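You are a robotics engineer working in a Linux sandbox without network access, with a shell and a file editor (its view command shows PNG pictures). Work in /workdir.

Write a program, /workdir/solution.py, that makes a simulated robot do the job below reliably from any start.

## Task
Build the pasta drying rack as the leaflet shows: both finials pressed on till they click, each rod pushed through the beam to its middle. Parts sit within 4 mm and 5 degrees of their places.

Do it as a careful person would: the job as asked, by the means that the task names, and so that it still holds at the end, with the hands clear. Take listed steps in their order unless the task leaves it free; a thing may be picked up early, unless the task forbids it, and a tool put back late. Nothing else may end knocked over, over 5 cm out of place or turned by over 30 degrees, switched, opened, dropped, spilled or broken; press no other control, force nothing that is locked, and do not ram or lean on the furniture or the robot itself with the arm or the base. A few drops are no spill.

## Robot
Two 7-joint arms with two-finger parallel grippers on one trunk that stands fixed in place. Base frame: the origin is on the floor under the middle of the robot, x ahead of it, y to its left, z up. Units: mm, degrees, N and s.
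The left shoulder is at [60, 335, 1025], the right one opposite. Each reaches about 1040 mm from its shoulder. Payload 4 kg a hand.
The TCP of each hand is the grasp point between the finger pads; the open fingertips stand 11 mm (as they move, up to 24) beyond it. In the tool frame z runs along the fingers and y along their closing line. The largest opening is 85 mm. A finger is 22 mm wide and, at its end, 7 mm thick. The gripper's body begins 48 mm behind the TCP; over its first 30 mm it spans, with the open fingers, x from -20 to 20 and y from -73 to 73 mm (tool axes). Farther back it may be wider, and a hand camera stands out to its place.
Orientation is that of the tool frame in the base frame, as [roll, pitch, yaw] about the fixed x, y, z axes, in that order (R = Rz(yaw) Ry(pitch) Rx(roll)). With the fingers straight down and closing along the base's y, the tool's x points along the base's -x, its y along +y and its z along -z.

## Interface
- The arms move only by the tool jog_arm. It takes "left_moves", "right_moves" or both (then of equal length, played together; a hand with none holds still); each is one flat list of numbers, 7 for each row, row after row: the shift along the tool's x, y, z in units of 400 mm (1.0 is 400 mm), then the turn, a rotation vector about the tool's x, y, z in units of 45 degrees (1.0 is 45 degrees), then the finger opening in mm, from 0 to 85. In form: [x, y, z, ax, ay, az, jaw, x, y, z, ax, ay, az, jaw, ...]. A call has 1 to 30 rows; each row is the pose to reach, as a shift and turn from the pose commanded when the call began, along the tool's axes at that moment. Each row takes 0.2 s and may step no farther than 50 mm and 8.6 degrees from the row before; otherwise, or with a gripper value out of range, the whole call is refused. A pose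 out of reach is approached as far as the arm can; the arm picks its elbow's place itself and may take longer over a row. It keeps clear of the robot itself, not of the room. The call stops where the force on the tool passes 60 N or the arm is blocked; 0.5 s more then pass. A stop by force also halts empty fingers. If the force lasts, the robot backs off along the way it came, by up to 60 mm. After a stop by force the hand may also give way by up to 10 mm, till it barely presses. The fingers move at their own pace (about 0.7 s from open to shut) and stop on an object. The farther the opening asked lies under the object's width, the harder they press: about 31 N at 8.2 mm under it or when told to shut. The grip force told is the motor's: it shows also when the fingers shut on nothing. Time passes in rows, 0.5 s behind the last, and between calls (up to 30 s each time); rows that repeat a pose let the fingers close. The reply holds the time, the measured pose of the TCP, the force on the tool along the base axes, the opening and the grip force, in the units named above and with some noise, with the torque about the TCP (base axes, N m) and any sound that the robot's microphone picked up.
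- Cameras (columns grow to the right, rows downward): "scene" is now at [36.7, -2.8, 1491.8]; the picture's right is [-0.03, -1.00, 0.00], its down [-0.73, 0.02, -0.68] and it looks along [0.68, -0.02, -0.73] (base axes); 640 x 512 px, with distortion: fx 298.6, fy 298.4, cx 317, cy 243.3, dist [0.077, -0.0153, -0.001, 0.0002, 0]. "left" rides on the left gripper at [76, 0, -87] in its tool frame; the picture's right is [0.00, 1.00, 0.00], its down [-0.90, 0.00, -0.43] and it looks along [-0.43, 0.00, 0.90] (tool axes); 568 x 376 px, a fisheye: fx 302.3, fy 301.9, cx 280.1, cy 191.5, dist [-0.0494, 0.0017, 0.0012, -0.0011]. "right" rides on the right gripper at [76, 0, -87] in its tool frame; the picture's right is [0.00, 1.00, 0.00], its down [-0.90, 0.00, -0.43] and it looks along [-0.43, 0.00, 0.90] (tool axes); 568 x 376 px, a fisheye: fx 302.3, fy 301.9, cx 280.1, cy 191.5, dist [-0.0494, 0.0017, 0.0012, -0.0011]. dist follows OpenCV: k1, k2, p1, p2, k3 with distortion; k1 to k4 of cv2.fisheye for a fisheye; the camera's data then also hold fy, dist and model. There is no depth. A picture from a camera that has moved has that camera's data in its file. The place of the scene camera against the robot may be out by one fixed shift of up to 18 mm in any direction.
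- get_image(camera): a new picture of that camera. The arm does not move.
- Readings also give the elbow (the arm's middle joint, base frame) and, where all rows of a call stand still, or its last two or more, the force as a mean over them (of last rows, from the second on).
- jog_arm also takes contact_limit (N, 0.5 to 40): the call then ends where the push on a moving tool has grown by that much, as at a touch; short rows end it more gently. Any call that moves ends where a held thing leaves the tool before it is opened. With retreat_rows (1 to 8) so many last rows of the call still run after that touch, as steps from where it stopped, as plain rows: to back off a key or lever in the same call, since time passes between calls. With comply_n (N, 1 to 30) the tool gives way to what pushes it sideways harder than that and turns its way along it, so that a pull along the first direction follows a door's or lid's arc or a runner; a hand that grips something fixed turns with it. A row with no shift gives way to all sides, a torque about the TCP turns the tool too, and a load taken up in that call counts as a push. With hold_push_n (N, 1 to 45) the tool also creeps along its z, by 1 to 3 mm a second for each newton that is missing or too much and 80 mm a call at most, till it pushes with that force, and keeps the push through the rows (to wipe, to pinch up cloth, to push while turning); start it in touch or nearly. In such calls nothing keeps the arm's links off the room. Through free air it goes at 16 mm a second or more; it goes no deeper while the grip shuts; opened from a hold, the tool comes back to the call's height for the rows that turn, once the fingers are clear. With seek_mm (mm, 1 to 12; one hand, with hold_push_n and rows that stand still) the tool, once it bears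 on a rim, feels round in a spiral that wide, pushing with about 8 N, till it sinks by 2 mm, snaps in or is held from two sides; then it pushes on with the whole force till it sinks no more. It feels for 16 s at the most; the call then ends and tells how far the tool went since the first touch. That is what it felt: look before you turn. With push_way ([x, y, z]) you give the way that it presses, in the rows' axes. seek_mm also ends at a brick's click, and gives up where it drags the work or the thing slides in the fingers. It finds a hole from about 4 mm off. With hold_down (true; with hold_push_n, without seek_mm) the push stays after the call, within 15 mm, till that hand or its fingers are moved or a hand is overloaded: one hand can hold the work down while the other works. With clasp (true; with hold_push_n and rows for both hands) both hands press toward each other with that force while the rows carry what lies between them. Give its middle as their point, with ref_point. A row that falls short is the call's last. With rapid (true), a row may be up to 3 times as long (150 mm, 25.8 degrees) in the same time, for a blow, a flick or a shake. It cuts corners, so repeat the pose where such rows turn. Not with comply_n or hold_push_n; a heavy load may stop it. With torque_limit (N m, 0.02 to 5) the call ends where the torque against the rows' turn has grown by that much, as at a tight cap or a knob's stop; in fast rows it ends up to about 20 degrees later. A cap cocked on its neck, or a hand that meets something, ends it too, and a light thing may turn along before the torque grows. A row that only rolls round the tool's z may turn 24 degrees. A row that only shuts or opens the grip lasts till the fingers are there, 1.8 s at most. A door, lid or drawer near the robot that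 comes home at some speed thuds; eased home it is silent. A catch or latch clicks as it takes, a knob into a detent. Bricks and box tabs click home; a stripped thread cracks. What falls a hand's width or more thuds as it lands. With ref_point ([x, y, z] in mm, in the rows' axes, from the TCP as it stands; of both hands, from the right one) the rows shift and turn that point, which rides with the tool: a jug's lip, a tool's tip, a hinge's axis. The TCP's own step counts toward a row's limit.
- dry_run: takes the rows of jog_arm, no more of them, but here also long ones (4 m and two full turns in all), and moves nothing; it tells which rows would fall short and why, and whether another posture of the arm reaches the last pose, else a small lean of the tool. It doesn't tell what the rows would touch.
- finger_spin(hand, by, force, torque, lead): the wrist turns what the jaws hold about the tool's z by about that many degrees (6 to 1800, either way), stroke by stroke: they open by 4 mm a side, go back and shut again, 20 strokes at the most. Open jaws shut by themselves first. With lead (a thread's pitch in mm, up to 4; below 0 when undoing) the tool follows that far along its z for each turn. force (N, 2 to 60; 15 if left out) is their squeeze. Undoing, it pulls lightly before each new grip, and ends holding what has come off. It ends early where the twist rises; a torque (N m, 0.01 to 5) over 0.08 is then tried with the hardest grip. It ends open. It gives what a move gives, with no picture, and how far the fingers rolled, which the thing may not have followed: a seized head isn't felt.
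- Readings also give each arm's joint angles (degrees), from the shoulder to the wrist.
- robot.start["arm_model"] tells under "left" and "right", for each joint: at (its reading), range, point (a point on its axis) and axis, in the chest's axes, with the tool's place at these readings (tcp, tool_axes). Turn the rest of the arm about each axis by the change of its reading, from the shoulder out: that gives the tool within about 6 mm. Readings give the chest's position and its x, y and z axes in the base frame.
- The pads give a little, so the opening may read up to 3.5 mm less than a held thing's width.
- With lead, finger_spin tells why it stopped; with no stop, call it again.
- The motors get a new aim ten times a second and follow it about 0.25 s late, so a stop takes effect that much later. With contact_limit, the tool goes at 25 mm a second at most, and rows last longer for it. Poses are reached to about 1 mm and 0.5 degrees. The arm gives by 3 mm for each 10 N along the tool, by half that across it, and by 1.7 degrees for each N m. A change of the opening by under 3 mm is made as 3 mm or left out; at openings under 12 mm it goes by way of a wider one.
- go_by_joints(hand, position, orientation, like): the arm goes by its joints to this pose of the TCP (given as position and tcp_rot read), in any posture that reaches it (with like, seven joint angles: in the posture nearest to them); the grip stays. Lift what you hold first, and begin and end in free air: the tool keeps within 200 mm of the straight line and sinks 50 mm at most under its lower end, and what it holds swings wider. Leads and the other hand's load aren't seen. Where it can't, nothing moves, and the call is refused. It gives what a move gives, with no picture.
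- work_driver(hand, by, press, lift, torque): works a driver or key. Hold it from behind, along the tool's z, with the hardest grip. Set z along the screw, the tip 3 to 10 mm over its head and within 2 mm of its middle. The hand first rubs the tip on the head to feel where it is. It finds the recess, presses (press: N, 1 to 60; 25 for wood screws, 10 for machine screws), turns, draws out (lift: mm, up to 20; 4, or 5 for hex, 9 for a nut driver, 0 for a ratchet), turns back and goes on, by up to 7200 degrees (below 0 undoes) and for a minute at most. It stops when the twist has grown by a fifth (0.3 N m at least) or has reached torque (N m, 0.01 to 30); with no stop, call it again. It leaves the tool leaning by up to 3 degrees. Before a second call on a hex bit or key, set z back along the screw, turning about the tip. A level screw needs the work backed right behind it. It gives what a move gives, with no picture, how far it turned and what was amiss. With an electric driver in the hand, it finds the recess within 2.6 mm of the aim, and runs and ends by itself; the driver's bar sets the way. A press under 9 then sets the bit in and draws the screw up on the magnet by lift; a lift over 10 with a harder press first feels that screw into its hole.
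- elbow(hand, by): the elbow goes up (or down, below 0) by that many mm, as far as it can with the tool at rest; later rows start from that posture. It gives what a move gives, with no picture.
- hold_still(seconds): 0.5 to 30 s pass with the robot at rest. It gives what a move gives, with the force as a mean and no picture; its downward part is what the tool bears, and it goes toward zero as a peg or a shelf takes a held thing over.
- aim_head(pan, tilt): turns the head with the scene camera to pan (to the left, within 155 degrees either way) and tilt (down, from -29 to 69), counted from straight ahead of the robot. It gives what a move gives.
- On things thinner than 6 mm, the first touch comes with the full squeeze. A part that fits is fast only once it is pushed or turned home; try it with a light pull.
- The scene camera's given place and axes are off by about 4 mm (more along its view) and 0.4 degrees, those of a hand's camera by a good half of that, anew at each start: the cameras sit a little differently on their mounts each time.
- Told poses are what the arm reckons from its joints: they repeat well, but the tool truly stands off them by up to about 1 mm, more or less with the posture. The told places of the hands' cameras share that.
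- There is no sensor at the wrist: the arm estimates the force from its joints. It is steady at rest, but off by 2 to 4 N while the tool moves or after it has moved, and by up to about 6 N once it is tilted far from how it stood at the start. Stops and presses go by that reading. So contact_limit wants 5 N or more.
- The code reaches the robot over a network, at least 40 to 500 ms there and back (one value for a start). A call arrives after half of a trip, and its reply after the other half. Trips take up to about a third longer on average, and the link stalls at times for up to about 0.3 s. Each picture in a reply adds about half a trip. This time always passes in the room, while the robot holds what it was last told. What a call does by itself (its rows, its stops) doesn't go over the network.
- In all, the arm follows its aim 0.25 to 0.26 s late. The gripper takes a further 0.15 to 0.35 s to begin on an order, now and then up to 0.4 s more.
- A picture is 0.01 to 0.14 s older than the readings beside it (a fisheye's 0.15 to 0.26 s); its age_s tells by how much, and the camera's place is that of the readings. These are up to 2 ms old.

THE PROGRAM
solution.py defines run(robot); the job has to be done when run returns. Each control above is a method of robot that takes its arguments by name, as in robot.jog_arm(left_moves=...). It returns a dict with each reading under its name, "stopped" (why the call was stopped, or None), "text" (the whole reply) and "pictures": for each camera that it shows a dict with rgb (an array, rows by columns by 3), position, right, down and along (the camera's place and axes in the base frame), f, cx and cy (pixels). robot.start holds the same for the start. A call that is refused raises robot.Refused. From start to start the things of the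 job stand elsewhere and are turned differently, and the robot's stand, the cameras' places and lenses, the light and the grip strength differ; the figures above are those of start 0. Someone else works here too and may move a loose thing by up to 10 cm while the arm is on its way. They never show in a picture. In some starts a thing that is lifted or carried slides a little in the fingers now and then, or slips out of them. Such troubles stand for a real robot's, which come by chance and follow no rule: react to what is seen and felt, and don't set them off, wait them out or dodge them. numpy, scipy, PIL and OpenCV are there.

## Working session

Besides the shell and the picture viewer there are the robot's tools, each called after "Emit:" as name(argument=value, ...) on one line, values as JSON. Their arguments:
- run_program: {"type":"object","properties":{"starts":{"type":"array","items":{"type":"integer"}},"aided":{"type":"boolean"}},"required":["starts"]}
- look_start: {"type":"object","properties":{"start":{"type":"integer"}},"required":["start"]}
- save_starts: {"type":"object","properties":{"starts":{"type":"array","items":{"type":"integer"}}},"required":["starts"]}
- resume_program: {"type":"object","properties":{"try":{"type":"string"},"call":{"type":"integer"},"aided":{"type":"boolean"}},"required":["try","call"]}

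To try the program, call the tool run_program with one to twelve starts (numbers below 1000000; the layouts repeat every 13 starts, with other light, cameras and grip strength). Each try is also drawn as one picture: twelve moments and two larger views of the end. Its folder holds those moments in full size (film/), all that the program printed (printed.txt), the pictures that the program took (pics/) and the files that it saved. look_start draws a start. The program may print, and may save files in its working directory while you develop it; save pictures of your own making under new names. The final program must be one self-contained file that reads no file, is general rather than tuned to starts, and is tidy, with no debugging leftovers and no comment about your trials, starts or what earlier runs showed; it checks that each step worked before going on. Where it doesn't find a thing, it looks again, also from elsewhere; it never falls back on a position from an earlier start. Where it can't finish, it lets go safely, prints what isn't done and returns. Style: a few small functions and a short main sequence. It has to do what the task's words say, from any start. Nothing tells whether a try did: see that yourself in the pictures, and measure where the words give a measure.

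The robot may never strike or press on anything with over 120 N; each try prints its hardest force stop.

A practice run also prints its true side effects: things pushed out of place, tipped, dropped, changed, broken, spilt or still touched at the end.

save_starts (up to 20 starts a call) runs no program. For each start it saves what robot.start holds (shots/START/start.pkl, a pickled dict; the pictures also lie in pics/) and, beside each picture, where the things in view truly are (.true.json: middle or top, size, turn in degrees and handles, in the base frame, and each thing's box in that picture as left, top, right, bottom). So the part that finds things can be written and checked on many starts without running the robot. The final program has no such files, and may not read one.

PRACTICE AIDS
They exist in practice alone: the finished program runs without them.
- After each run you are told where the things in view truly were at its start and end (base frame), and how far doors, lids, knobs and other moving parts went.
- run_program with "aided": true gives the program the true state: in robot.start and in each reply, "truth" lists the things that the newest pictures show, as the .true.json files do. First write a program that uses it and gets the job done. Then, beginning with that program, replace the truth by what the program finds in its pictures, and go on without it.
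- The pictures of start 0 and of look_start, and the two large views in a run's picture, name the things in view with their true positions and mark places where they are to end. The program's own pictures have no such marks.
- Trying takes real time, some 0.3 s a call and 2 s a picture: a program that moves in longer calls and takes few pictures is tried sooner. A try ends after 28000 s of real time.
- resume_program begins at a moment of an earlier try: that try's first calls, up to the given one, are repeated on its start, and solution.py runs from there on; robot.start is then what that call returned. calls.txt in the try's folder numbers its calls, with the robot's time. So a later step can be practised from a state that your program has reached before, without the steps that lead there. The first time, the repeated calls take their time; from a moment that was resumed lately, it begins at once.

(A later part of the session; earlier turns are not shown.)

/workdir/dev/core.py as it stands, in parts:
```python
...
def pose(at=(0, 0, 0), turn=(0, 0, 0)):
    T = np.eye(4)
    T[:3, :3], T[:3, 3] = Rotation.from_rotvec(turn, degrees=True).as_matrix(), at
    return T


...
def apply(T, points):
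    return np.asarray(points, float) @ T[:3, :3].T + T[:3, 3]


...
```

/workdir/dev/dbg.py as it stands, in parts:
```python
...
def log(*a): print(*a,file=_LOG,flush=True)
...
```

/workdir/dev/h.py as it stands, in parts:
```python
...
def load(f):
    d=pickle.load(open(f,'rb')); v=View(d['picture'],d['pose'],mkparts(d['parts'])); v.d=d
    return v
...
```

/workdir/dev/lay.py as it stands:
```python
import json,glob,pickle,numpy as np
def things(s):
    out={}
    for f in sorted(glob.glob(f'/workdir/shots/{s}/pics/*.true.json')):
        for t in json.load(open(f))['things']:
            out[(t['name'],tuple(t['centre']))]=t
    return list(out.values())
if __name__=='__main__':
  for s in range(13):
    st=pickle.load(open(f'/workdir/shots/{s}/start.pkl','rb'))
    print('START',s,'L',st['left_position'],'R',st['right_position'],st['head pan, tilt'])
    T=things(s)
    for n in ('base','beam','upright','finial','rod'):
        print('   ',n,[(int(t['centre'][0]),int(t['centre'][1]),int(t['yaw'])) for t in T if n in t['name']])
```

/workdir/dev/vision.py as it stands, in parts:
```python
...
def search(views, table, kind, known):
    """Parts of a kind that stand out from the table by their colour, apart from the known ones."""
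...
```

```bash
cd /workdir && cat > dev/st11.py <<'E'
import glob,re,sys,numpy as np
rear=[]
for pat in sys.argv[1:]:
  for d in sorted(glob.glob('/workdir/runs/%s_*'%pat)):
    grip=None; seq=[]; out=[]
    for l in open(d+'/log.txt'):
        m=re.search(r"< plan_taking \('(\w)\w+', \(?([-\d]+), ([-\d]+)",l)
        if m:
            if seq and grip[1]>0: out.append('%s%d:'%(grip[0],grip[2])+','.join(seq))
            elif seq: rear+=seq
            grip=(m[1],int(m[2]),int(m[3])); seq=[]
        m=re.search(r'fit v\d+ beam\+2 s1 share \S+ d(\[[^]]*\])',l)
        if m: seq.append('%d'%round(10*eval(m[1])[4]))
    if seq and grip[1]>0: out.append('%s%d:'%(grip[0],grip[2])+','.join(seq))
    if out: print(d[14:17],d.split('start')[1],*out)
print(np.histogram([int(v) for v in rear],[-20,-3,3,6,9,12,15,18,21,24,27,30,40]))
E
python dev/st11.py 031 036 039 041
```

```text
031 62 r25:26,32,28,23,12 r25:0 r25:23,0
031 64 l25:22,24,1 l25:27,20,21,25,1 l25:30,21,-2 l25:22,16,0 l25:18,19,-1
031 65 r25:25,21,24,26,17,26,21,23,22,29,23,27,25,25,1 r25:23,23,20,27,1 r25:26,25,22,27,1
031 71 l25:4
036 73 r45:-1 r45:-2 r25:27,24,28,28,27,27,0
036 75 r25:-1 r25:15,0 r25:0 r25:21,18,27,22,21,23,22,23,22,24,24,23,0
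036 77 l8:18,15,23,-1 l25:-1 l25:-1 l25:4 l45:8
036 81 r45:22,-9
039 71 l25:2 r25:1 r25:0 r25:1 r25:0
039 84 l25:0 r25:-1 r25:0 r25:-2 r25:22,-2
039 86 r25:21,24,24,1 r45:15,8 r25:18,21,25,20,24,23,29,0 r25:1
039 88 r25:20,21,24,2 r25:-1 r25:19,8 r25:0
039 90 l25:21,15,25,7 l25:3 l25:16,19,27,0 l25:28,18,23,23,26,20,23,24,25,22,27,26,21,26 l25:22,27,5
039 91 r25:21,24,24,20,25,26,25,7 r25:21,19,24,7 r25:20,19,25,0 r25:22,21,23,18,26,23,24,-1
041 103 l8:22,21 l25:-14 l25:-1 l25:2 l8:23,21,26,7 l45:3
041 104 r25:-1 r25:-1 r25:16,20,0 r25:20,22,0
041 97 r25:18,24,24,12 r25:21,23,24,15,22,24,24,-2 r25:2 r25:19,21,23,2
041 98 r45:12
041 99 r45:18,1 r45:8 r45:22,17,24,24,3
(array([  2, 227,   7,   0,   2,   1,   2,   7,   9,   5,  11,  15]), array([-20,  -3,   3,   6,   9,  12,  15,  18,  21,  24,  27,  30,  40]))
```

```bash
cd /workdir/dev && cat > t73.py <<'E'
from h import *
for pat in sys.argv[1:]:
  for d in sorted(glob.glob('/workdir/runs/%s_*'%pat)):
    grip=None; out=[]; zg=None
    for l in open(d+'/log.txt'):
        m=re.search(r"< plan_taking \('(\w)\w+', \(?([-\d]+), ([-\d]+).*?\[([-\d.]+), ([-\d.]+), ([-\d.]+)",l)
        if m: grip=(m[1],int(m[2]),int(m[3])); zg=None; on=float(m[6])>753; out.append('|') if out and out[-1]!='|' else 0
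        m=re.search(r' move \[[^,]*, [^,]*, ([\d.]+)\].* w11\.',l)
        if m and zg is None: zg=float(m[1])
        m=re.search(r'fit v(\d+) beam\+2 s1 share \S+ d(\[[^]]*\])',l)
        if m and grip[1]>0 and on:
            D=pickle.load(open(d+'/v%03d.pkl'%int(m[1]),'rb')); H=D['parts'][grip[0]=='r'][1]; rod=D['parts'][2][1]
            rack=[T for n,T in D['parts'] if n=='base'][0]
            tip=apply(H@pose(turn=-grip[2]*Y),(100-grip[1],0,zg-756)); seen=apply(rod,(100,0,0))
            ok=eval(m[2])[4]<1.0
            if not out or out[-1]=='|': out.append('%s%d rz%.1f p%.1f d%.1f'%(grip[0],grip[2],rack[2,3]-753.5,np.degrees(np.arcsin(rod[2,0])-np.arcsin((H@pose(turn=-grip[2]*Y))[2,0])),seen[2]-tip[2]))
            out.append(('*%.1f' if ok else '%.1f')%(tip[2]-932))
    if out: print(d[14:17],d.split('start')[1],*out)
E
python t73.py 031 036 039 041
```

```text
031 62 r25 rz0.3 p0.9 d1.7 0.1 -1.9 0.3 -2.6 1.5 | r25 rz0.2 p-0.4 d1.3 *-0.8 | r25 rz0.6 p0.0 d1.1 0.9 *0.4
031 64 l25 rz-0.0 p2.0 d1.8 -0.4 -0.5 *-0.7 | l25 rz0.4 p1.7 d2.5 -0.5 -1.5 -0.5 -4.1 *-0.8 | l25 rz0.3 p1.7 d2.7 -2.6 -1.0 *-0.2 | l25 rz0.6 p2.1 d2.2 -0.1 -0.1 *-0.6 | l25 rz0.4 p1.2 d2.2 -0.3 -1.4 *-0.4 |
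031 65 r25 rz0.8 p2.1 d2.1 -0.9 0.4 0.7 -2.8 1.3 -3.3 0.4 0.3 0.4 -1.9 1.0 -3.4 0.4 0.5 *0.4 | r25 rz0.7 p0.7 d2.2 -0.3 -0.1 0.9 -3.6 *0.5 | r25 rz0.4 p1.9 d2.6 -2.1 -1.8 0.2 -3.2 *0.2
031 71 l25 rz-0.1 p-0.1 d-0.5 *0.6 |
036 73 r45 rz1.1 p0.5 d1.4 *-0.3 | r45 rz1.0 p1.3 d2.3 *-0.6 | r25 rz0.7 p0.8 d2.7 0.4 0.3 0.7 -2.1 0.5 0.1 *0.1
036 75 r25 rz0.8 p-1.3 d1.5 *0.7 | r25 rz1.1 p-0.3 d0.9 0.9 *-0.1 | r25 rz1.2 p-0.2 d0.6 *1.0 | r25 rz1.5 p-1.8 d-0.9 2.3 1.6 4.3 1.3 1.8 2.9 2.9 -0.4 2.7 4.0 2.3 -0.4 *1.0
036 77 l8 rz0.5 p-1.0 d-0.4 1.6 1.8 3.0 *1.0 | l25 rz-0.0 p1.2 d0.6 *-0.2 | l25 rz0.1 p1.5 d1.3 *-0.3 | l25 rz-0.0 p0.2 d0.2 *0.5 | l45 rz0.4 p0.5 d0.0 *1.1 |
036 81 r45 rz0.6 p1.7 d1.4 1.0 *0.1
039 71 l25 rz0.2 p0.6 d-0.4 *0.9 | r25 rz0.4 p1.9 d1.1 *-0.3 | r25 rz0.7 p1.0 d1.1 *0.2 | r25 rz0.3 p1.8 d1.6 *-0.5 | r25 rz0.7 p1.3 d1.0 *0.1
039 84 l25 rz0.5 p-0.8 d2.2 *-0.2 | r25 rz0.0 p-0.1 d0.9 *0.4 | r25 rz0.3 p0.7 d1.4 *-0.5 | r25 rz0.3 p-0.8 d0.4 *0.5 | r25 rz-0.0 p-0.9 d1.2 0.2 *0.1
039 86 r25 rz0.4 p-0.3 d-1.5 1.7 2.3 4.5 *0.6 | r45 rz0.4 p1.6 d-0.1 1.3 *0.6 | r25 rz0.3 p-0.5 d-1.3 1.5 1.7 5.3 1.7 4.2 4.0 6.5 *0.4 | r25 rz0.4 p1.6 d1.1 *0.1
039 88 r25 rz0.7 p-1.9 d-0.7 1.4 2.3 3.6 *0.4 | r25 rz0.4 p-2.1 d0.3 *0.8 | r25 rz0.7 p-2.0 d-0.6 1.8 *1.1 | r25 rz0.4 p-0.8 d1.7 *0.1
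039 90 l25 rz-0.3 p-0.0 d-0.9 1.7 1.4 3.1 *0.9 | l25 rz-0.0 p-0.1 d0.3 *1.1 | l25 rz0.3 p1.9 d1.1 -0.1 -0.1 0.8 *-1.6 | l25 rz0.6 p0.1 d-0.1 1.6 0.2 -0.8 -1.4 1.6 -1.7 -0.6 -0.2 2.0 -3.0 -0.1 2.0 -1.2 -3.1 |
039 91 r25 rz0.0 p-2.0 d-1.8 1.8 3.8 5.1 1.7 3.7 5.8 6.7 *1.1 | r25 rz0.1 p-0.9 d-1.1 1.9 1.2 4.1 *0.6 | r25 rz-0.4 p-1.6 d-1.0 1.4 1.6 3.9 *0.4 | r25 rz0.0 p0.2 d-1.7 2.1 2.2 4.9 1.5 3.0 5.5 6.2 *0.6
041 103 l8 rz-0.7 p2.1 d-0.4 0.4 -0.0 | l25 rz-0.1 p2.2 d1.5 *-1.5 | l25 rz1.0 p-1.0 d-1.4 *3.0 | l8 rz-0.3 p-0.2 d-2.2 1.9 1.6 3.0 *0.8 | l45 rz-0.9 p-1.4 d-0.8 *0.6 |
041 104 r25 rz0.2 p2.9 d2.2 *-1.0 | r25 rz0.3 p-1.4 d1.1 *0.2 | r25 rz-0.1 p-0.4 d2.2 -0.3 0.1 *0.2 | r25 rz0.0 p1.1 d2.2 -0.4 0.3 *-0.0
041 97 r25 rz-0.3 p-0.4 d-1.2 1.2 2.3 4.2 0.8 | r25 rz0.6 p-1.8 d-2.1 2.8 4.0 5.6 1.6 2.9 4.4 6.8 *0.7 | r25 rz0.3 p-0.8 d-0.5 *1.2 | r25 rz0.6 p-1.7 d-1.2 1.8 2.0 4.0 *0.8
041 98 r45 rz0.4 p1.2 d0.4 1.4
041 99 r45 rz-0.3 p-0.6 d-0.2 0.9 *-0.2 | r45 rz-0.2 p-0.7 d-0.8 *0.5 | r45 rz0.2 p-1.3 d-1.6 2.0 1.1 2.2 1.0 *0.3
```

```bash
cd /workdir; ls; ls dev; wc -l dev/core.py dev/parts.py dev/vision.py dev/job.py dev/act.py dev/dbg.py; cat dev/mk.sh
```

```text
dev
pics
runs
shots
solution.py
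start0
act.py
ba.pkl
cam.py
core.py
dbg.py
e1.py
e10.py
e11.py
e12.py
e13.py
e2.py
e3.py
e4.py
e5.py
e6.py
e7.py
e8.py
e9.py
exp.py
h.py
inj.py
inj2.py
job.py
kin.py
lay.py
lg.sh
lib0.py
mk.sh
mont.py
mount0.pkl
o1.txt
o2.txt
old
only.py
parts.py
pk.py
st1.py
st10.py
st11.py
st2.py
st3.py
st4.py
st5.py
st6.py
st7.py
st8.py
st9.py
sv.py
t1.py
t10.py
t11.py
t12.py
t13.py
t14.py
t15.py
t16.py
t17.py
t18.py
t19.py
t2.py
t20.py
t21.py
t22.py
t23.py
t24.py
t25.py
t26.py
t27.py
t28.py
t29.py
t3.py
t30.py
t31.py
t32.py
t33.py
t34.py
t35.py
t36.py
t4.py
t40.py
t41.py
t42.py
t43.py
t44.py
t45.py
t46.py
t5.py
t50.py
t51.py
t52.py
t53.py
t54.py
t55.py
t56.py
t57.py
t58.py
t59.py
t6.py
t60.py
t61.py
t62.py
t63.py
t64.py
t65.py
t66.py
t67.py
t68.py
t69.py
t7.py
t70.py
t71.py
t72.py
t73.py
t8.py
t9.py
vision.py
  304 dev/core.py
  106 dev/parts.py
  279 dev/vision.py
  274 dev/job.py
  440 dev/act.py
   99 dev/dbg.py
 1502 total
#!/bin/sh
cd /workdir/dev && cat core.py parts.py vision.py job.py act.py dbg.py ${1:+$1.py} > ../solution.py
```

```bash
cd /workdir; cat dev/core.py dev/parts.py
```

```text
from contextlib import suppress
from copy import copy
from functools import lru_cache, partial
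from itertools import cycle, islice
from types import SimpleNamespace

import cv2
import numpy as np
from scipy import ndimage, signal
from scipy.spatial import ConvexHull
from scipy.spatial.transform import Rotation

X, Y, Z = np.eye(3)
RNG = np.random.default_rng(0)
TABLE_Z = 740.0


class Trouble(Exception):
    """A step did not come off."""


# ---------------------------------------------------------------- poses (4 x 4 matrices, mm and degrees)

def unit(v):
    return np.asarray(v, float) / np.linalg.norm(v, axis=-1, keepdims=True)


def heading(angle):
    return np.array([np.cos(np.radians(angle)), np.sin(np.radians(angle)), 0])


def pose(at=(0, 0, 0), turn=(0, 0, 0)):
    T = np.eye(4)
    T[:3, :3], T[:3, 3] = Rotation.from_rotvec(turn, degrees=True).as_matrix(), at
    return T


def frame(at, z, x):
    T, y = pose(at), unit(np.cross(z, x))
    T[:3, :3] = np.column_stack([np.cross(y, unit(z)), y, unit(z)])
    return T


def inv(T):
    return np.linalg.inv(T)


def apply(T, points):
    return np.asarray(points, float) @ T[:3, :3].T + T[:3, 3]


def turn_of(T):
    return Rotation.from_matrix(T[:3, :3]).as_rotvec(degrees=True)


def apart(A, B):
    """The distance and the angle between two poses."""
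    return np.linalg.norm(A[:3, 3] - B[:3, 3]), np.linalg.norm(turn_of(inv(A) @ B))


def box(T, size):
    return inv(T), np.asarray(size, float) / 2


def stick(a, b, width):
    return box(frame((a + b) / 2, b - a, (1, 2, 3)), (width, width, np.linalg.norm(b - a)))


def distance(points, boxes):
    """Distance of each point from each box."""
    T, half = map(np.array, zip(*boxes))
    local = (points @ T[:, :3, :3].reshape(-1, 3).T).reshape(*points.shape[:-1], -1, 3) + T[:, :3, 3]
    out = np.abs(local) - half
    return np.linalg.norm(np.maximum(out, 0), axis=-1) + np.minimum(out.max(-1), 0)


# ---------------------------------------------------------------- an arm: its model, planning and moves

LINK_STEPS = np.linspace(0, 1, 7)[1:]
BULGE = np.array([0, 0, 0, 18, 18, 8])  # how far the upper arm stands out to one side at these steps
WRIST_BALLS = np.array([(0, 0, -255, 52), (0, 0, -205, 48), (0, 0, -160, 46), (0, 0, -118, 46), (70, 24, -152, 28),
                        (70, -24, -152, 28), (-45, 0, -100, 24), (81, 0, -98, 23)], float)
FINGER_BALLS = np.array([(0, s * y, z, r) for s in (1, -1) for y, z, r in ((42, -65, 36), (48, -28, 30), (25, 5, 30))])
USUAL_ANGLES = np.transpose([(-90, 90), (0, 80), (-110, 110), (30, 130), (-170, 170), (-100, 100), (-170, 170)])


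def effort(a, b):
    """How far apart postures are, the joints near the shoulder counting most."""
    return np.linalg.norm(np.subtract(a, b) * (3, 3, 2, 2, 1, 1, 0.5), axis=-1)


def smooth(way, price, allowed):
    """Make a way through joint space shorter and cheaper, by random short cuts and bends."""
    def cost(corners, limit):
        length = (effort(corners[1:], corners[:-1]) + 15).sum()
        return length + (length < limit and sum(price(tuple(a), tuple(b)) for a, b in zip(corners, corners[1:])))

    best, idle = cost(way, np.inf), 0
    while (idle := idle + 1) < 150 and len(way) > 1:
        i, k = np.sort(RNG.choice(len(way) - 1, 2))
        a, b = (way[n] + share * (way[n + 1] - way[n]) for n, share in zip((i, k), RNG.uniform(-0.5, 1.5, 2).clip(0, 1)))
        if idle % 2 or i == k:
            a = b = allowed(a + RNG.normal(0, 8, 7) * RNG.integers(0, 2, 7))
            k = min(k, i + 1)
        trial = np.vstack([way[:i + 1], a, b, way[k + 1:]])
        trial = trial[np.append(True, effort(trial[1:], trial[:-1]) > 0.01)]
        if (new := cost(trial, best - 1)) < best - 1:
            way, best, idle = trial, new, idle * (new > 0.99 * best)
    return way


class Arm:
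    """One arm.  part: what it holds, at the pose `held` in the tool frame.  stand: its posture while the other works.
    exits: the poses by which it can back out of where it is, last first."""

    def __init__(self, robot, side):
        self.robot, self.side, self.part, self.jaw, self.exits = robot, side, None, 85.0, []
        self.clicked = self.popped = self.brushed = False
        model, chest = robot.start["arm_model"][side], np.array(robot.start["chest position"])
        self.zero, self.range = np.array(model["at"]), np.array(model["range"])
        self.points, self.axes = chest + model["point"], unit(model["axis"])
        self.tool = frame(chest + model["tcp"], model["tool_axes"][2], model["tool_axes"][0])
        self.read(robot.start)

    def read(self, reply, aim=None):
        """Take in a reply.  The next rows count from self.aim: the pose aimed at, eased toward the one that came of it."""
        at, rot, self.force, self.width, self.q = (
            np.array(reply[f"{self.side}_{key}"], float) for key in ("position", "tcp_rot", "force", "width", "joint angles"))
        self.pose, self.reply = pose(at, Rotation.from_euler("xyz", rot, degrees=True).as_rotvec(degrees=True)), reply
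        self.aim = self.pose if aim is None or reply["stopped"] else aim
        miss = inv(self.aim) @ self.pose
        if np.linalg.norm(miss[:3, 3]) < 3:
            self.aim = self.aim @ pose(miss[:3, 3] / 4, turn_of(miss) / 4)
        heard = str(reply.get("heard"))
        self.clicked = (self.clicked or "snap" in heard) and "pop" not in heard
        self.popped = self.popped or "pop" in heard
        self.brushed = self.brushed or "on something" in reply["text"]
        if self.part:
            self.part.pose = self.pose @ self.held
            if self.width < min(self.part.kind.size) - 6:
                self.part = None
                raise Trouble(f"the {self.side} hand has lost its part")

    def forward(self, q):
        """Tool place and axes, and the joints' places and axes, for rows of joint angles."""
        R, shift, points, axes = np.tile(np.eye(3), (len(q), 1, 1)), np.zeros((len(q), 3)), [], []
        for point, axis, angle in zip(self.points, self.axes, np.radians(q - self.zero).T):
            points.append(R @ point + shift)
            axes.append(R @ axis)
            R = R @ Rotation.from_rotvec(np.outer(angle, axis)).as_matrix()
            shift = points[-1] - R @ point
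        return R @ self.tool[:3, 3] + shift, R @ self.tool[:3, :3], np.stack(points, 1), np.stack(axes, 1)

    def solve(self, T, q, steps):
        """Damped least squares from each row of q toward the tool pose T; gives the angles and what is left."""
        for _ in range(steps):
            at, R, points, axes = self.forward(q)
            miss = np.hstack([T[:3, 3] - at, 300 * Rotation.from_matrix(T[:3, :3] @ R.transpose(0, 2, 1)).as_rotvec()])
            J = np.concatenate([np.cross(axes, at[:, None] - points), 300 * axes], 2)
            step = np.degrees(J @ np.linalg.solve(J.transpose(0, 2, 1) @ J + 300 * np.eye(6), miss[..., None]))[..., 0]
            q = np.clip(q + step / np.maximum(1, np.abs(step).max(1, keepdims=True) / 30), *self.range.T)
        return q, np.linalg.norm(miss, axis=1)

    def balls(self, q, hand=True):
        """Balls that hold the arm, with or without its fingers and load, for rows of joint angles."""
        at, R, points, axes = self.forward(q)
        local = np.vstack([WRIST_BALLS, FINGER_BALLS]) if hand else WRIST_BALLS
        if hand and self.part:
            size = np.array(self.part.kind.size)
            line = np.outer(np.linspace(-0.5, 0.5, 12), size - size.min())
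            local = np.vstack([local, np.column_stack([apply(self.held, line), np.full(12, 0.7 * size.min())])])
        links = [points[:, a, None] + LINK_STEPS[:, None] * (points[:, b] - points[:, a])[:, None] for a, b in ((1, 3), (3, 5))]
        links[0] -= BULGE[:, None] * axes[:, 3, None]
        centres = np.concatenate(links + [at[:, None] + local[:, :3] @ R.transpose(0, 2, 1)], 1)
        return centres, np.concatenate([np.full(6, 65), np.full(6, 58), local[:, 3]])

    def room(self, q, boxes, other, hand=True):
        """Free room in mm from the arm to each box and to the other arm in a posture, for rows of joint angles."""
        centres, radii = self.balls(q, hand)
        (others,), other_radii = self.other.balls(other[None], hand)
        between = (np.linalg.norm(centres[:, :, None] - others, axis=-1) - other_radii).min(-1) - 10
        return (np.dstack([distance(centres, boxes), between]) - radii[:, None]).min(1)

    def posture(self, poses, boxes, onward=None):
        """Cost and joint angles of the best posture at poses[0] from which straight moves reach the other poses.

        The way to it should be short and free; if a load is then to be carried to an onward posture, that way instead.
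        The wrist should stay bent: when it is stretched, the elbow swings out of its line."""
        if not all(250 < np.linalg.norm(apply(T, -310 * Z) - self.points[1]) < 735 for T in poses):
            return np.inf, None
        near, haste = self.q if onward is None else onward, 0.06 if onward is None and not self.part else 0.15
        first, miss = self.solve(poses[0], np.vstack([near, RNG.uniform(*USUAL_ANGLES, (70, 7))]), 22)
        first = q = first[miss < 1]
        if not len(q):
            return np.inf, None
        room, slack, bend = self.room(q, boxes, self.other.stand).min(1), np.full(len(q), 30.0), np.full(len(q), 25.0)
        for T in poses:
            q, miss = self.solve(T, q, 6)
            bend = np.minimum(bend, q[:, 5] * np.sign(first[:, 5]))
            room = np.minimum(room, self.room(q, boxes, self.other.stand, hand=False).min(1) + 5)
            slack = np.minimum(slack, np.minimum(q - self.range[:, 0], self.range[:, 1] - q).min(1) - 99 * (miss > 1))
        cost = haste * np.abs(first - near).sum(1) + 0.1 * (30 - slack) ** 2 + 0.02 * np.maximum(45 - room, 0) ** 2
        cost += 0.03 * np.maximum(1250 - self.forward(q)[2][:, 3, 2], 0)
        cost += 0.05 * (25 - bend.clip(0)) ** 2 + 12 * (first[:, 5] * near[5] < 0)
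        between = self.room(np.linspace(near, first, 6).reshape(-1, 7), boxes, self.other.stand).min(1).reshape(6, -1)
        cost += (between[0].clip(max=10) - between.min(0)).clip(0, 60)
        cost[(slack < 10) | (room < 12)] = np.inf
        return cost.min(), first[cost.argmin()]

    def route(self, goal, boxes):
        """Postures from here to goal, joined by free straight ways in joint space, as two random trees find them.
        Where an end is in a tight place, the room has to grow with the distance from it."""
        ends = np.array([self.q, goal])
        tight = self.room(ends, boxes, self.other.q).clip(max=10) - 4

        def probe(a, b):
            q = np.linspace(a, b, int(effort(a, b) / 5) + 2)
            need = (tight + growth * np.linalg.norm(q[:, None] - ends, axis=-1, keepdims=True)).min(1).clip(max=30)
            room = self.room(q, boxes, self.other.q)
            return q, room, (need - room).max(1).clip(0)

        def advance(a, b):
            q, _, lack = probe(a, b)
            return q[int(0.8 * (lack > 0).argmax())] if lack.any() else b

        def price(a, b):
            q, room, lack = probe(a, b)
            stretch = (2 - np.abs(q[1:, 5:6]) / 15).clip(0, 1)
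            return 200 * lack.sum() + 0.01 * ((25 + 45 * stretch - room[1:]).clip(0) ** 2).sum() + 2 * stretch.sum() + 30 * stretch[-1, 0]

        trees, target = ([[ends[0]]], [[ends[1]]]), ends[1]
        for attempt in range(1500):
            growth = 0.3 if attempt < 300 else 100 / attempt
            for tree in trees[::(-1) ** attempt]:
                way = tree[effort(np.array([way[-1] for way in tree]), target).argmin()]
                aim, target = target, advance(way[-1], target)
                tree.append(way + [target])
            if target is aim:
                return smooth(np.array(trees[0][-1] + trees[1][-1][-2::-1]), lru_cache(None)(price), self.allowed)
            target = self.allowed(ends[0] + RNG.uniform() * (ends[1] - ends[0]) + RNG.normal(0, min(12 + attempt / 10, 45), 7))
        raise Trouble(f"the {self.side} arm finds no free way")

    def allowed(self, q):
        """The nearest angles that are within the joints' ranges, with the elbow bent."""
        return q.clip(self.range[:, 0] + (2, 10, 10, 28, 10, 10, 10), self.range[:, 1] - (2, 10, 10, 10, 10, 10, 10))

    def travel(self, goal, boxes):
        """Go through free air to these joint angles; where something is in the way, go back a step."""
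        for attempt in range(6):
            way = self.route(goal, boxes)
            try:
                for a, b in zip(way, way[1:]):
                    pieces = int(np.abs((b - a) / (50, 50, 60, 60, 90, 70, 90)).max()) + 1 + attempt
                    for q in [q for q in np.linspace(a, b, pieces + 1)[1:-1] if abs(q[5]) > 10] + [b]:
                        before = self.q
                        if stop := self.swing(q):
                            with suppress(self.robot.Refused):
                                self.swing(before)
                            raise Trouble(stop)
                return
            except self.robot.Refused:
                continue
        raise Trouble(f"the {self.side} arm finds no way")

    def swing(self, q):
        """One move by the joints; gives why it was stopped, if it was."""
        (at,), (R,), _, _ = self.forward(q[None])
        rot = Rotation.from_matrix(R).as_euler("xyz", degrees=True)
        self.read(self.robot.go_by_joints(hand=self.side, position=at.tolist(), orientation=rot.tolist(), like=q.tolist()))
        return self.reply["stopped"]

    def move(self, T=None, jaw=None, step=30.0, rest=0, **options):
        """Straight move to T; true if it was not stopped."""
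        T = self.aim if T is None else T
        way = inv(self.aim) @ T
        row = np.concatenate([way[:3, 3] / 400, turn_of(way) / 45])
        count = int(max(np.linalg.norm(row[:3]) * 400 / step, np.linalg.norm(row[3:]) * 45 / 7)) + 1
        self.jaw = self.jaw if jaw is None else float(jaw)
        shares = np.concatenate([np.linspace(0, 1, min(count, 30 - rest) + 1)[1:], np.ones(rest)])
        rows = [float(v) for share in shares for v in (*row * share, self.jaw)]
        self.read(self.robot.jog_arm(**{self.side + "_moves": rows}, **options), T)
        return not self.reply["stopped"]

    def go(self, T, **options):
        """A straight move that has to arrive."""
        if not self.move(T, **options) or apart(T, self.pose)[0] > 4:
            raise Trouble(f"the {self.side} hand was held up: {self.reply['stopped']}")

    def grasp(self, part, T):
        """Shut the fingers on a part for which T is the tool's pose."""
        opening = self.jaw
        self.move(jaw=0)
        if abs(self.width - min(part.kind.size)) > 4.5:
            self.release(opening)
            raise Trouble(f"the fingers missed the {part.kind.name}")
        self.part, self.held = part, inv(T) @ part.pose

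    def release(self, opening):
        self.part = None
        self.move(jaw=opening)

    def back_out(self):
        while self.exits:
            self.move(self.exits.pop(), step=15)


# ---------------------------------------------------------------- shapes: convex solids, in each part's own frame

class Solid:
    """A convex body: its faces, and marks along its edges with the two faces that meet there."""

    def __init__(self, corners, hides=True):
        hull, marks = ConvexHull(corners), []
        self.corners, self.hides, self.faces = hull.points, hides, np.unique(hull.equations.round(5), axis=0)
        for i, k in np.ndindex(hull.neighbors.shape):
            one, two = hull.equations[[i, hull.neighbors[i, k]], :3]
            if i < hull.neighbors[i, k] and one @ two < 0.9999:
                a, b = hull.points[np.delete(hull.simplices[i], k)]
                count = int(np.linalg.norm(b - a) / 4) + 1
                marks += [(a + (b - a) * (n + 0.5) / count, (b - a) / count, one, two) for n in range(count)]
        self.marks = np.array(marks)

    def covers(self, eye, points):
        """Which of the points this body hides from the eye."""
        start = self.faces[:, :3] @ eye + self.faces[:, 3] + 0.3
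        change = (points - eye) @ self.faces[:, :3].T
        share = -start / np.where(change == 0, 1e-9, change)
        return np.where(change < 0, share, 0).max(1) < np.where(change >= 0, share, 1).min(1).clip(max=1)


def block(at, size, hides=True):
    return Solid(np.add(at, (np.array(list(np.ndindex(2, 2, 2))) - 0.5) * size), hides)


def lathe(at, axis, profile, hides=True):
    """A turned body from pairs of (place along the axis, diameter)."""
    rings = [d / 2 * heading(angle) + h * Z for h, d in profile for angle in range(0, 360, 15)]
    return Solid(apply(frame(at, axis, Y), rings), hides)


@lru_cache
def fingers(opening):
    tip = 11 + 13 * np.sqrt(1 - min(opening / 86, 1) ** 2)
    return [block((0, side * (opening / 2 + np.mean(y)), tip + np.mean(z)), (2 * x, np.ptp(y), np.ptp(z))) for side in (1, -1)
            for x, y, z in ((11, (0, 7), (-40, 0)), (9, (7, 13), (-40, -6)), (16, (3, 24), (-62, -40)), (19, (14, 48), (-70, -44)))
            ] + [block((0, 0, -60), (42, 80, 28))]


PAD = ((11.9, 43.65, -25), (11.9, 43.65, 6.5), (7.4, 43.45, 12.8), (-7.6, 42.75, 11.2), (-10.6, 42.65, 8.2), (-10.6, 42.65, -26.5))
FINGERTIP = np.array([(11.3, 18.5), (7.4, 24), (-7.4, 24), (-11.3, 18.5)])
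OPEN_PADS = SimpleNamespace(solids=[Solid([(x, side * (y + t), z) for x, y, z in PAD for t in (0, 0.02)]) for side in (1, -1)])


# ---------------------------------------------------------------- the parts of the rack
#
# lying: the pose in which it lies on the table, its length along x.  lead: the axis along which the hand leans.
# flips, turns: the turns that leave it the same, for taking it up and for seating it.  spins: other ways the hand may face.
# grips: (place along lead, lean of the hand, cost).  way, gap: how and from how far it goes into its seat.

def variant(kind, **changes):
    return SimpleNamespace(**vars(kind) | changes)


SPAN, HOLES = 150.0, 33.0 * np.arange(3.5, -4, -1)
BASE = SimpleNamespace(
    name="base", size=(110, 350, 27), lying=pose((0, 0, 13.5), -90 * Z),
    solids=[block((0, 0, 1.2), (109.6, 350, 24.6))] + [block((0, y, 13.5), (19, 19, 0.02), False) for y in (SPAN, -SPAN)])
UPRIGHT = SimpleNamespace(
    name="upright", size=(28, 28, 215), lying=frame((0, 0, 14), -X, -Z), lead=-Z, way=-Z, gap=29, off=60,
    solids=[block((0, 0, -11.5), (27.9, 27.9, 150)), block((0, 0, -97), (18, 18, 21)),
            lathe((0, 0, 63.5), Z, ((0, 12), (41.5, 12), (44, 8)))],
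    flips=[0 * Z], spins=[180], turns=[angle * Z for angle in (0, 90, -90)],
    grips=[(-15, 45, 0), (-15, 32, 15), (-20, 55, 15), (-35, 15, 50)])
BEAM = SimpleNamespace(
    name="beam", size=(28, 350, 30), lying=pose((0, 0, 15), 90 * Z), lead=-Y, way=-Z, gap=54, off=110,
    solids=[block((0, 0, 0), (28, 350, 30))] + [lathe((0, y, 0), X, ((-14, 12.6), (14, 12.6)), False) for y in HOLES]
    + [lathe((0, y, 0), Z, ((-15, 13), (15, 13)), False) for y in (SPAN, -SPAN)],
    flips=[0 * Z, 180 * Z], spins=[], turns=[0 * Z, 180 * Z], grips=[(-10, 45, 0), (-10, 30, 15), (-10, 10, 30)])
FINIAL = SimpleNamespace(
    name="finial", size=(28, 28, 28), lying=pose((0, 0, 14)), lead=X, way=-Z, gap=22, off=60,
    solids=[lathe((0, 0, 0), Z, ((-14, 27.6), (3.5, 27.8), (9.3, 24.6), (12.3, 15), (13.5, 2))),
            lathe((0, 0, -14), Z, ((0, 12.6), (0.02, 12.6)), False)],
    flips=[angle * Z for angle in range(0, 360, 20)], spins=[], turns=[angle * Z for angle in range(-80, 81, 20)],
    grips=[(0, 35, 0), (0, 48, 15), (0, 20, 20)])
ROD = SimpleNamespace(
    name="rod", size=(200, 12, 12), lying=pose((0, 0, 16)), lead=X, way=X, gap=124, off=60,
    solids=[lathe((0, 0, 0), X, ((-99.6, 9.5), (-98.1, 12), (98.1, 12), (99.6, 9.5)))],
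    flips=[0 * Z, 180 * Z], spins=[], turns=[angle * X for angle in (0, 15, -15, 30, -30)],
    grips=[(-72, 54, 0), (-72, 47, 15), (54, 45, 60), (55, 25, 60), (57, 8, 70)])

# How else a part may lie once it has fallen; and what may be mistaken for it, with the move that takes it there.
TIPPED_BEAM = variant(BEAM, lying=pose((0, 0, 14), 90 * Z) @ pose(turn=90 * Y), flips=[0 * X, 180 * X], spins=[180])
TIPPED_FINIAL = variant(FINIAL, lying=UPRIGHT.lying, lead=-Z, flips=[0 * Z], spins=[90, 180, 270],
                        grips=[(-10, 45, 0), (-10, 56, 15), (-12, 32, 15), (-6, 15, 40), (-3, 0, 60)])
UPTURNED_FINIAL = variant(FINIAL, lying=pose((0, 0, 13.5), 180 * X), grips=[])
BARE_ROD = variant(ROD, lying=pose(6 * Z))
LOOK_ALIKES = {"base": [], "upright": [(UPRIGHT, pose(23 * X, 180 * Z))], "beam": [(TIPPED_BEAM, pose())], "rod": [(BARE_ROD, pose())],
               "finial": [(UPTURNED_FINIAL, pose())] + [(TIPPED_FINIAL, pose(turn=yaw * Z)) for yaw in range(0, 360, 15)]}

# The leaflet's steps in order, each with its seat in the base's frame (x away from the robot, y along the base).
STEPS = ([(UPRIGHT, pose((0, y, 100))) for y in (SPAN, -SPAN)] + [(BEAM, pose((0, 0, 178.5)))]
         + [(FINIAL, pose((0, y, 207.5))) for y in (SPAN, -SPAN)] + [(ROD, pose((0, y, 178.5))) for y in HOLES])


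class Part:
    """A part and its pose.  lie: its kind, or the variant for how it lies.  seat: its pose in the rack, once it is built in.
    fast: false while it has yet to be pressed till it clicks."""

    def __init__(self, kind, at, seat=None):
        self.kind, self.lie, self.pose, self.seat, self.fast = kind, kind, at, seat, kind is not FINIAL
```

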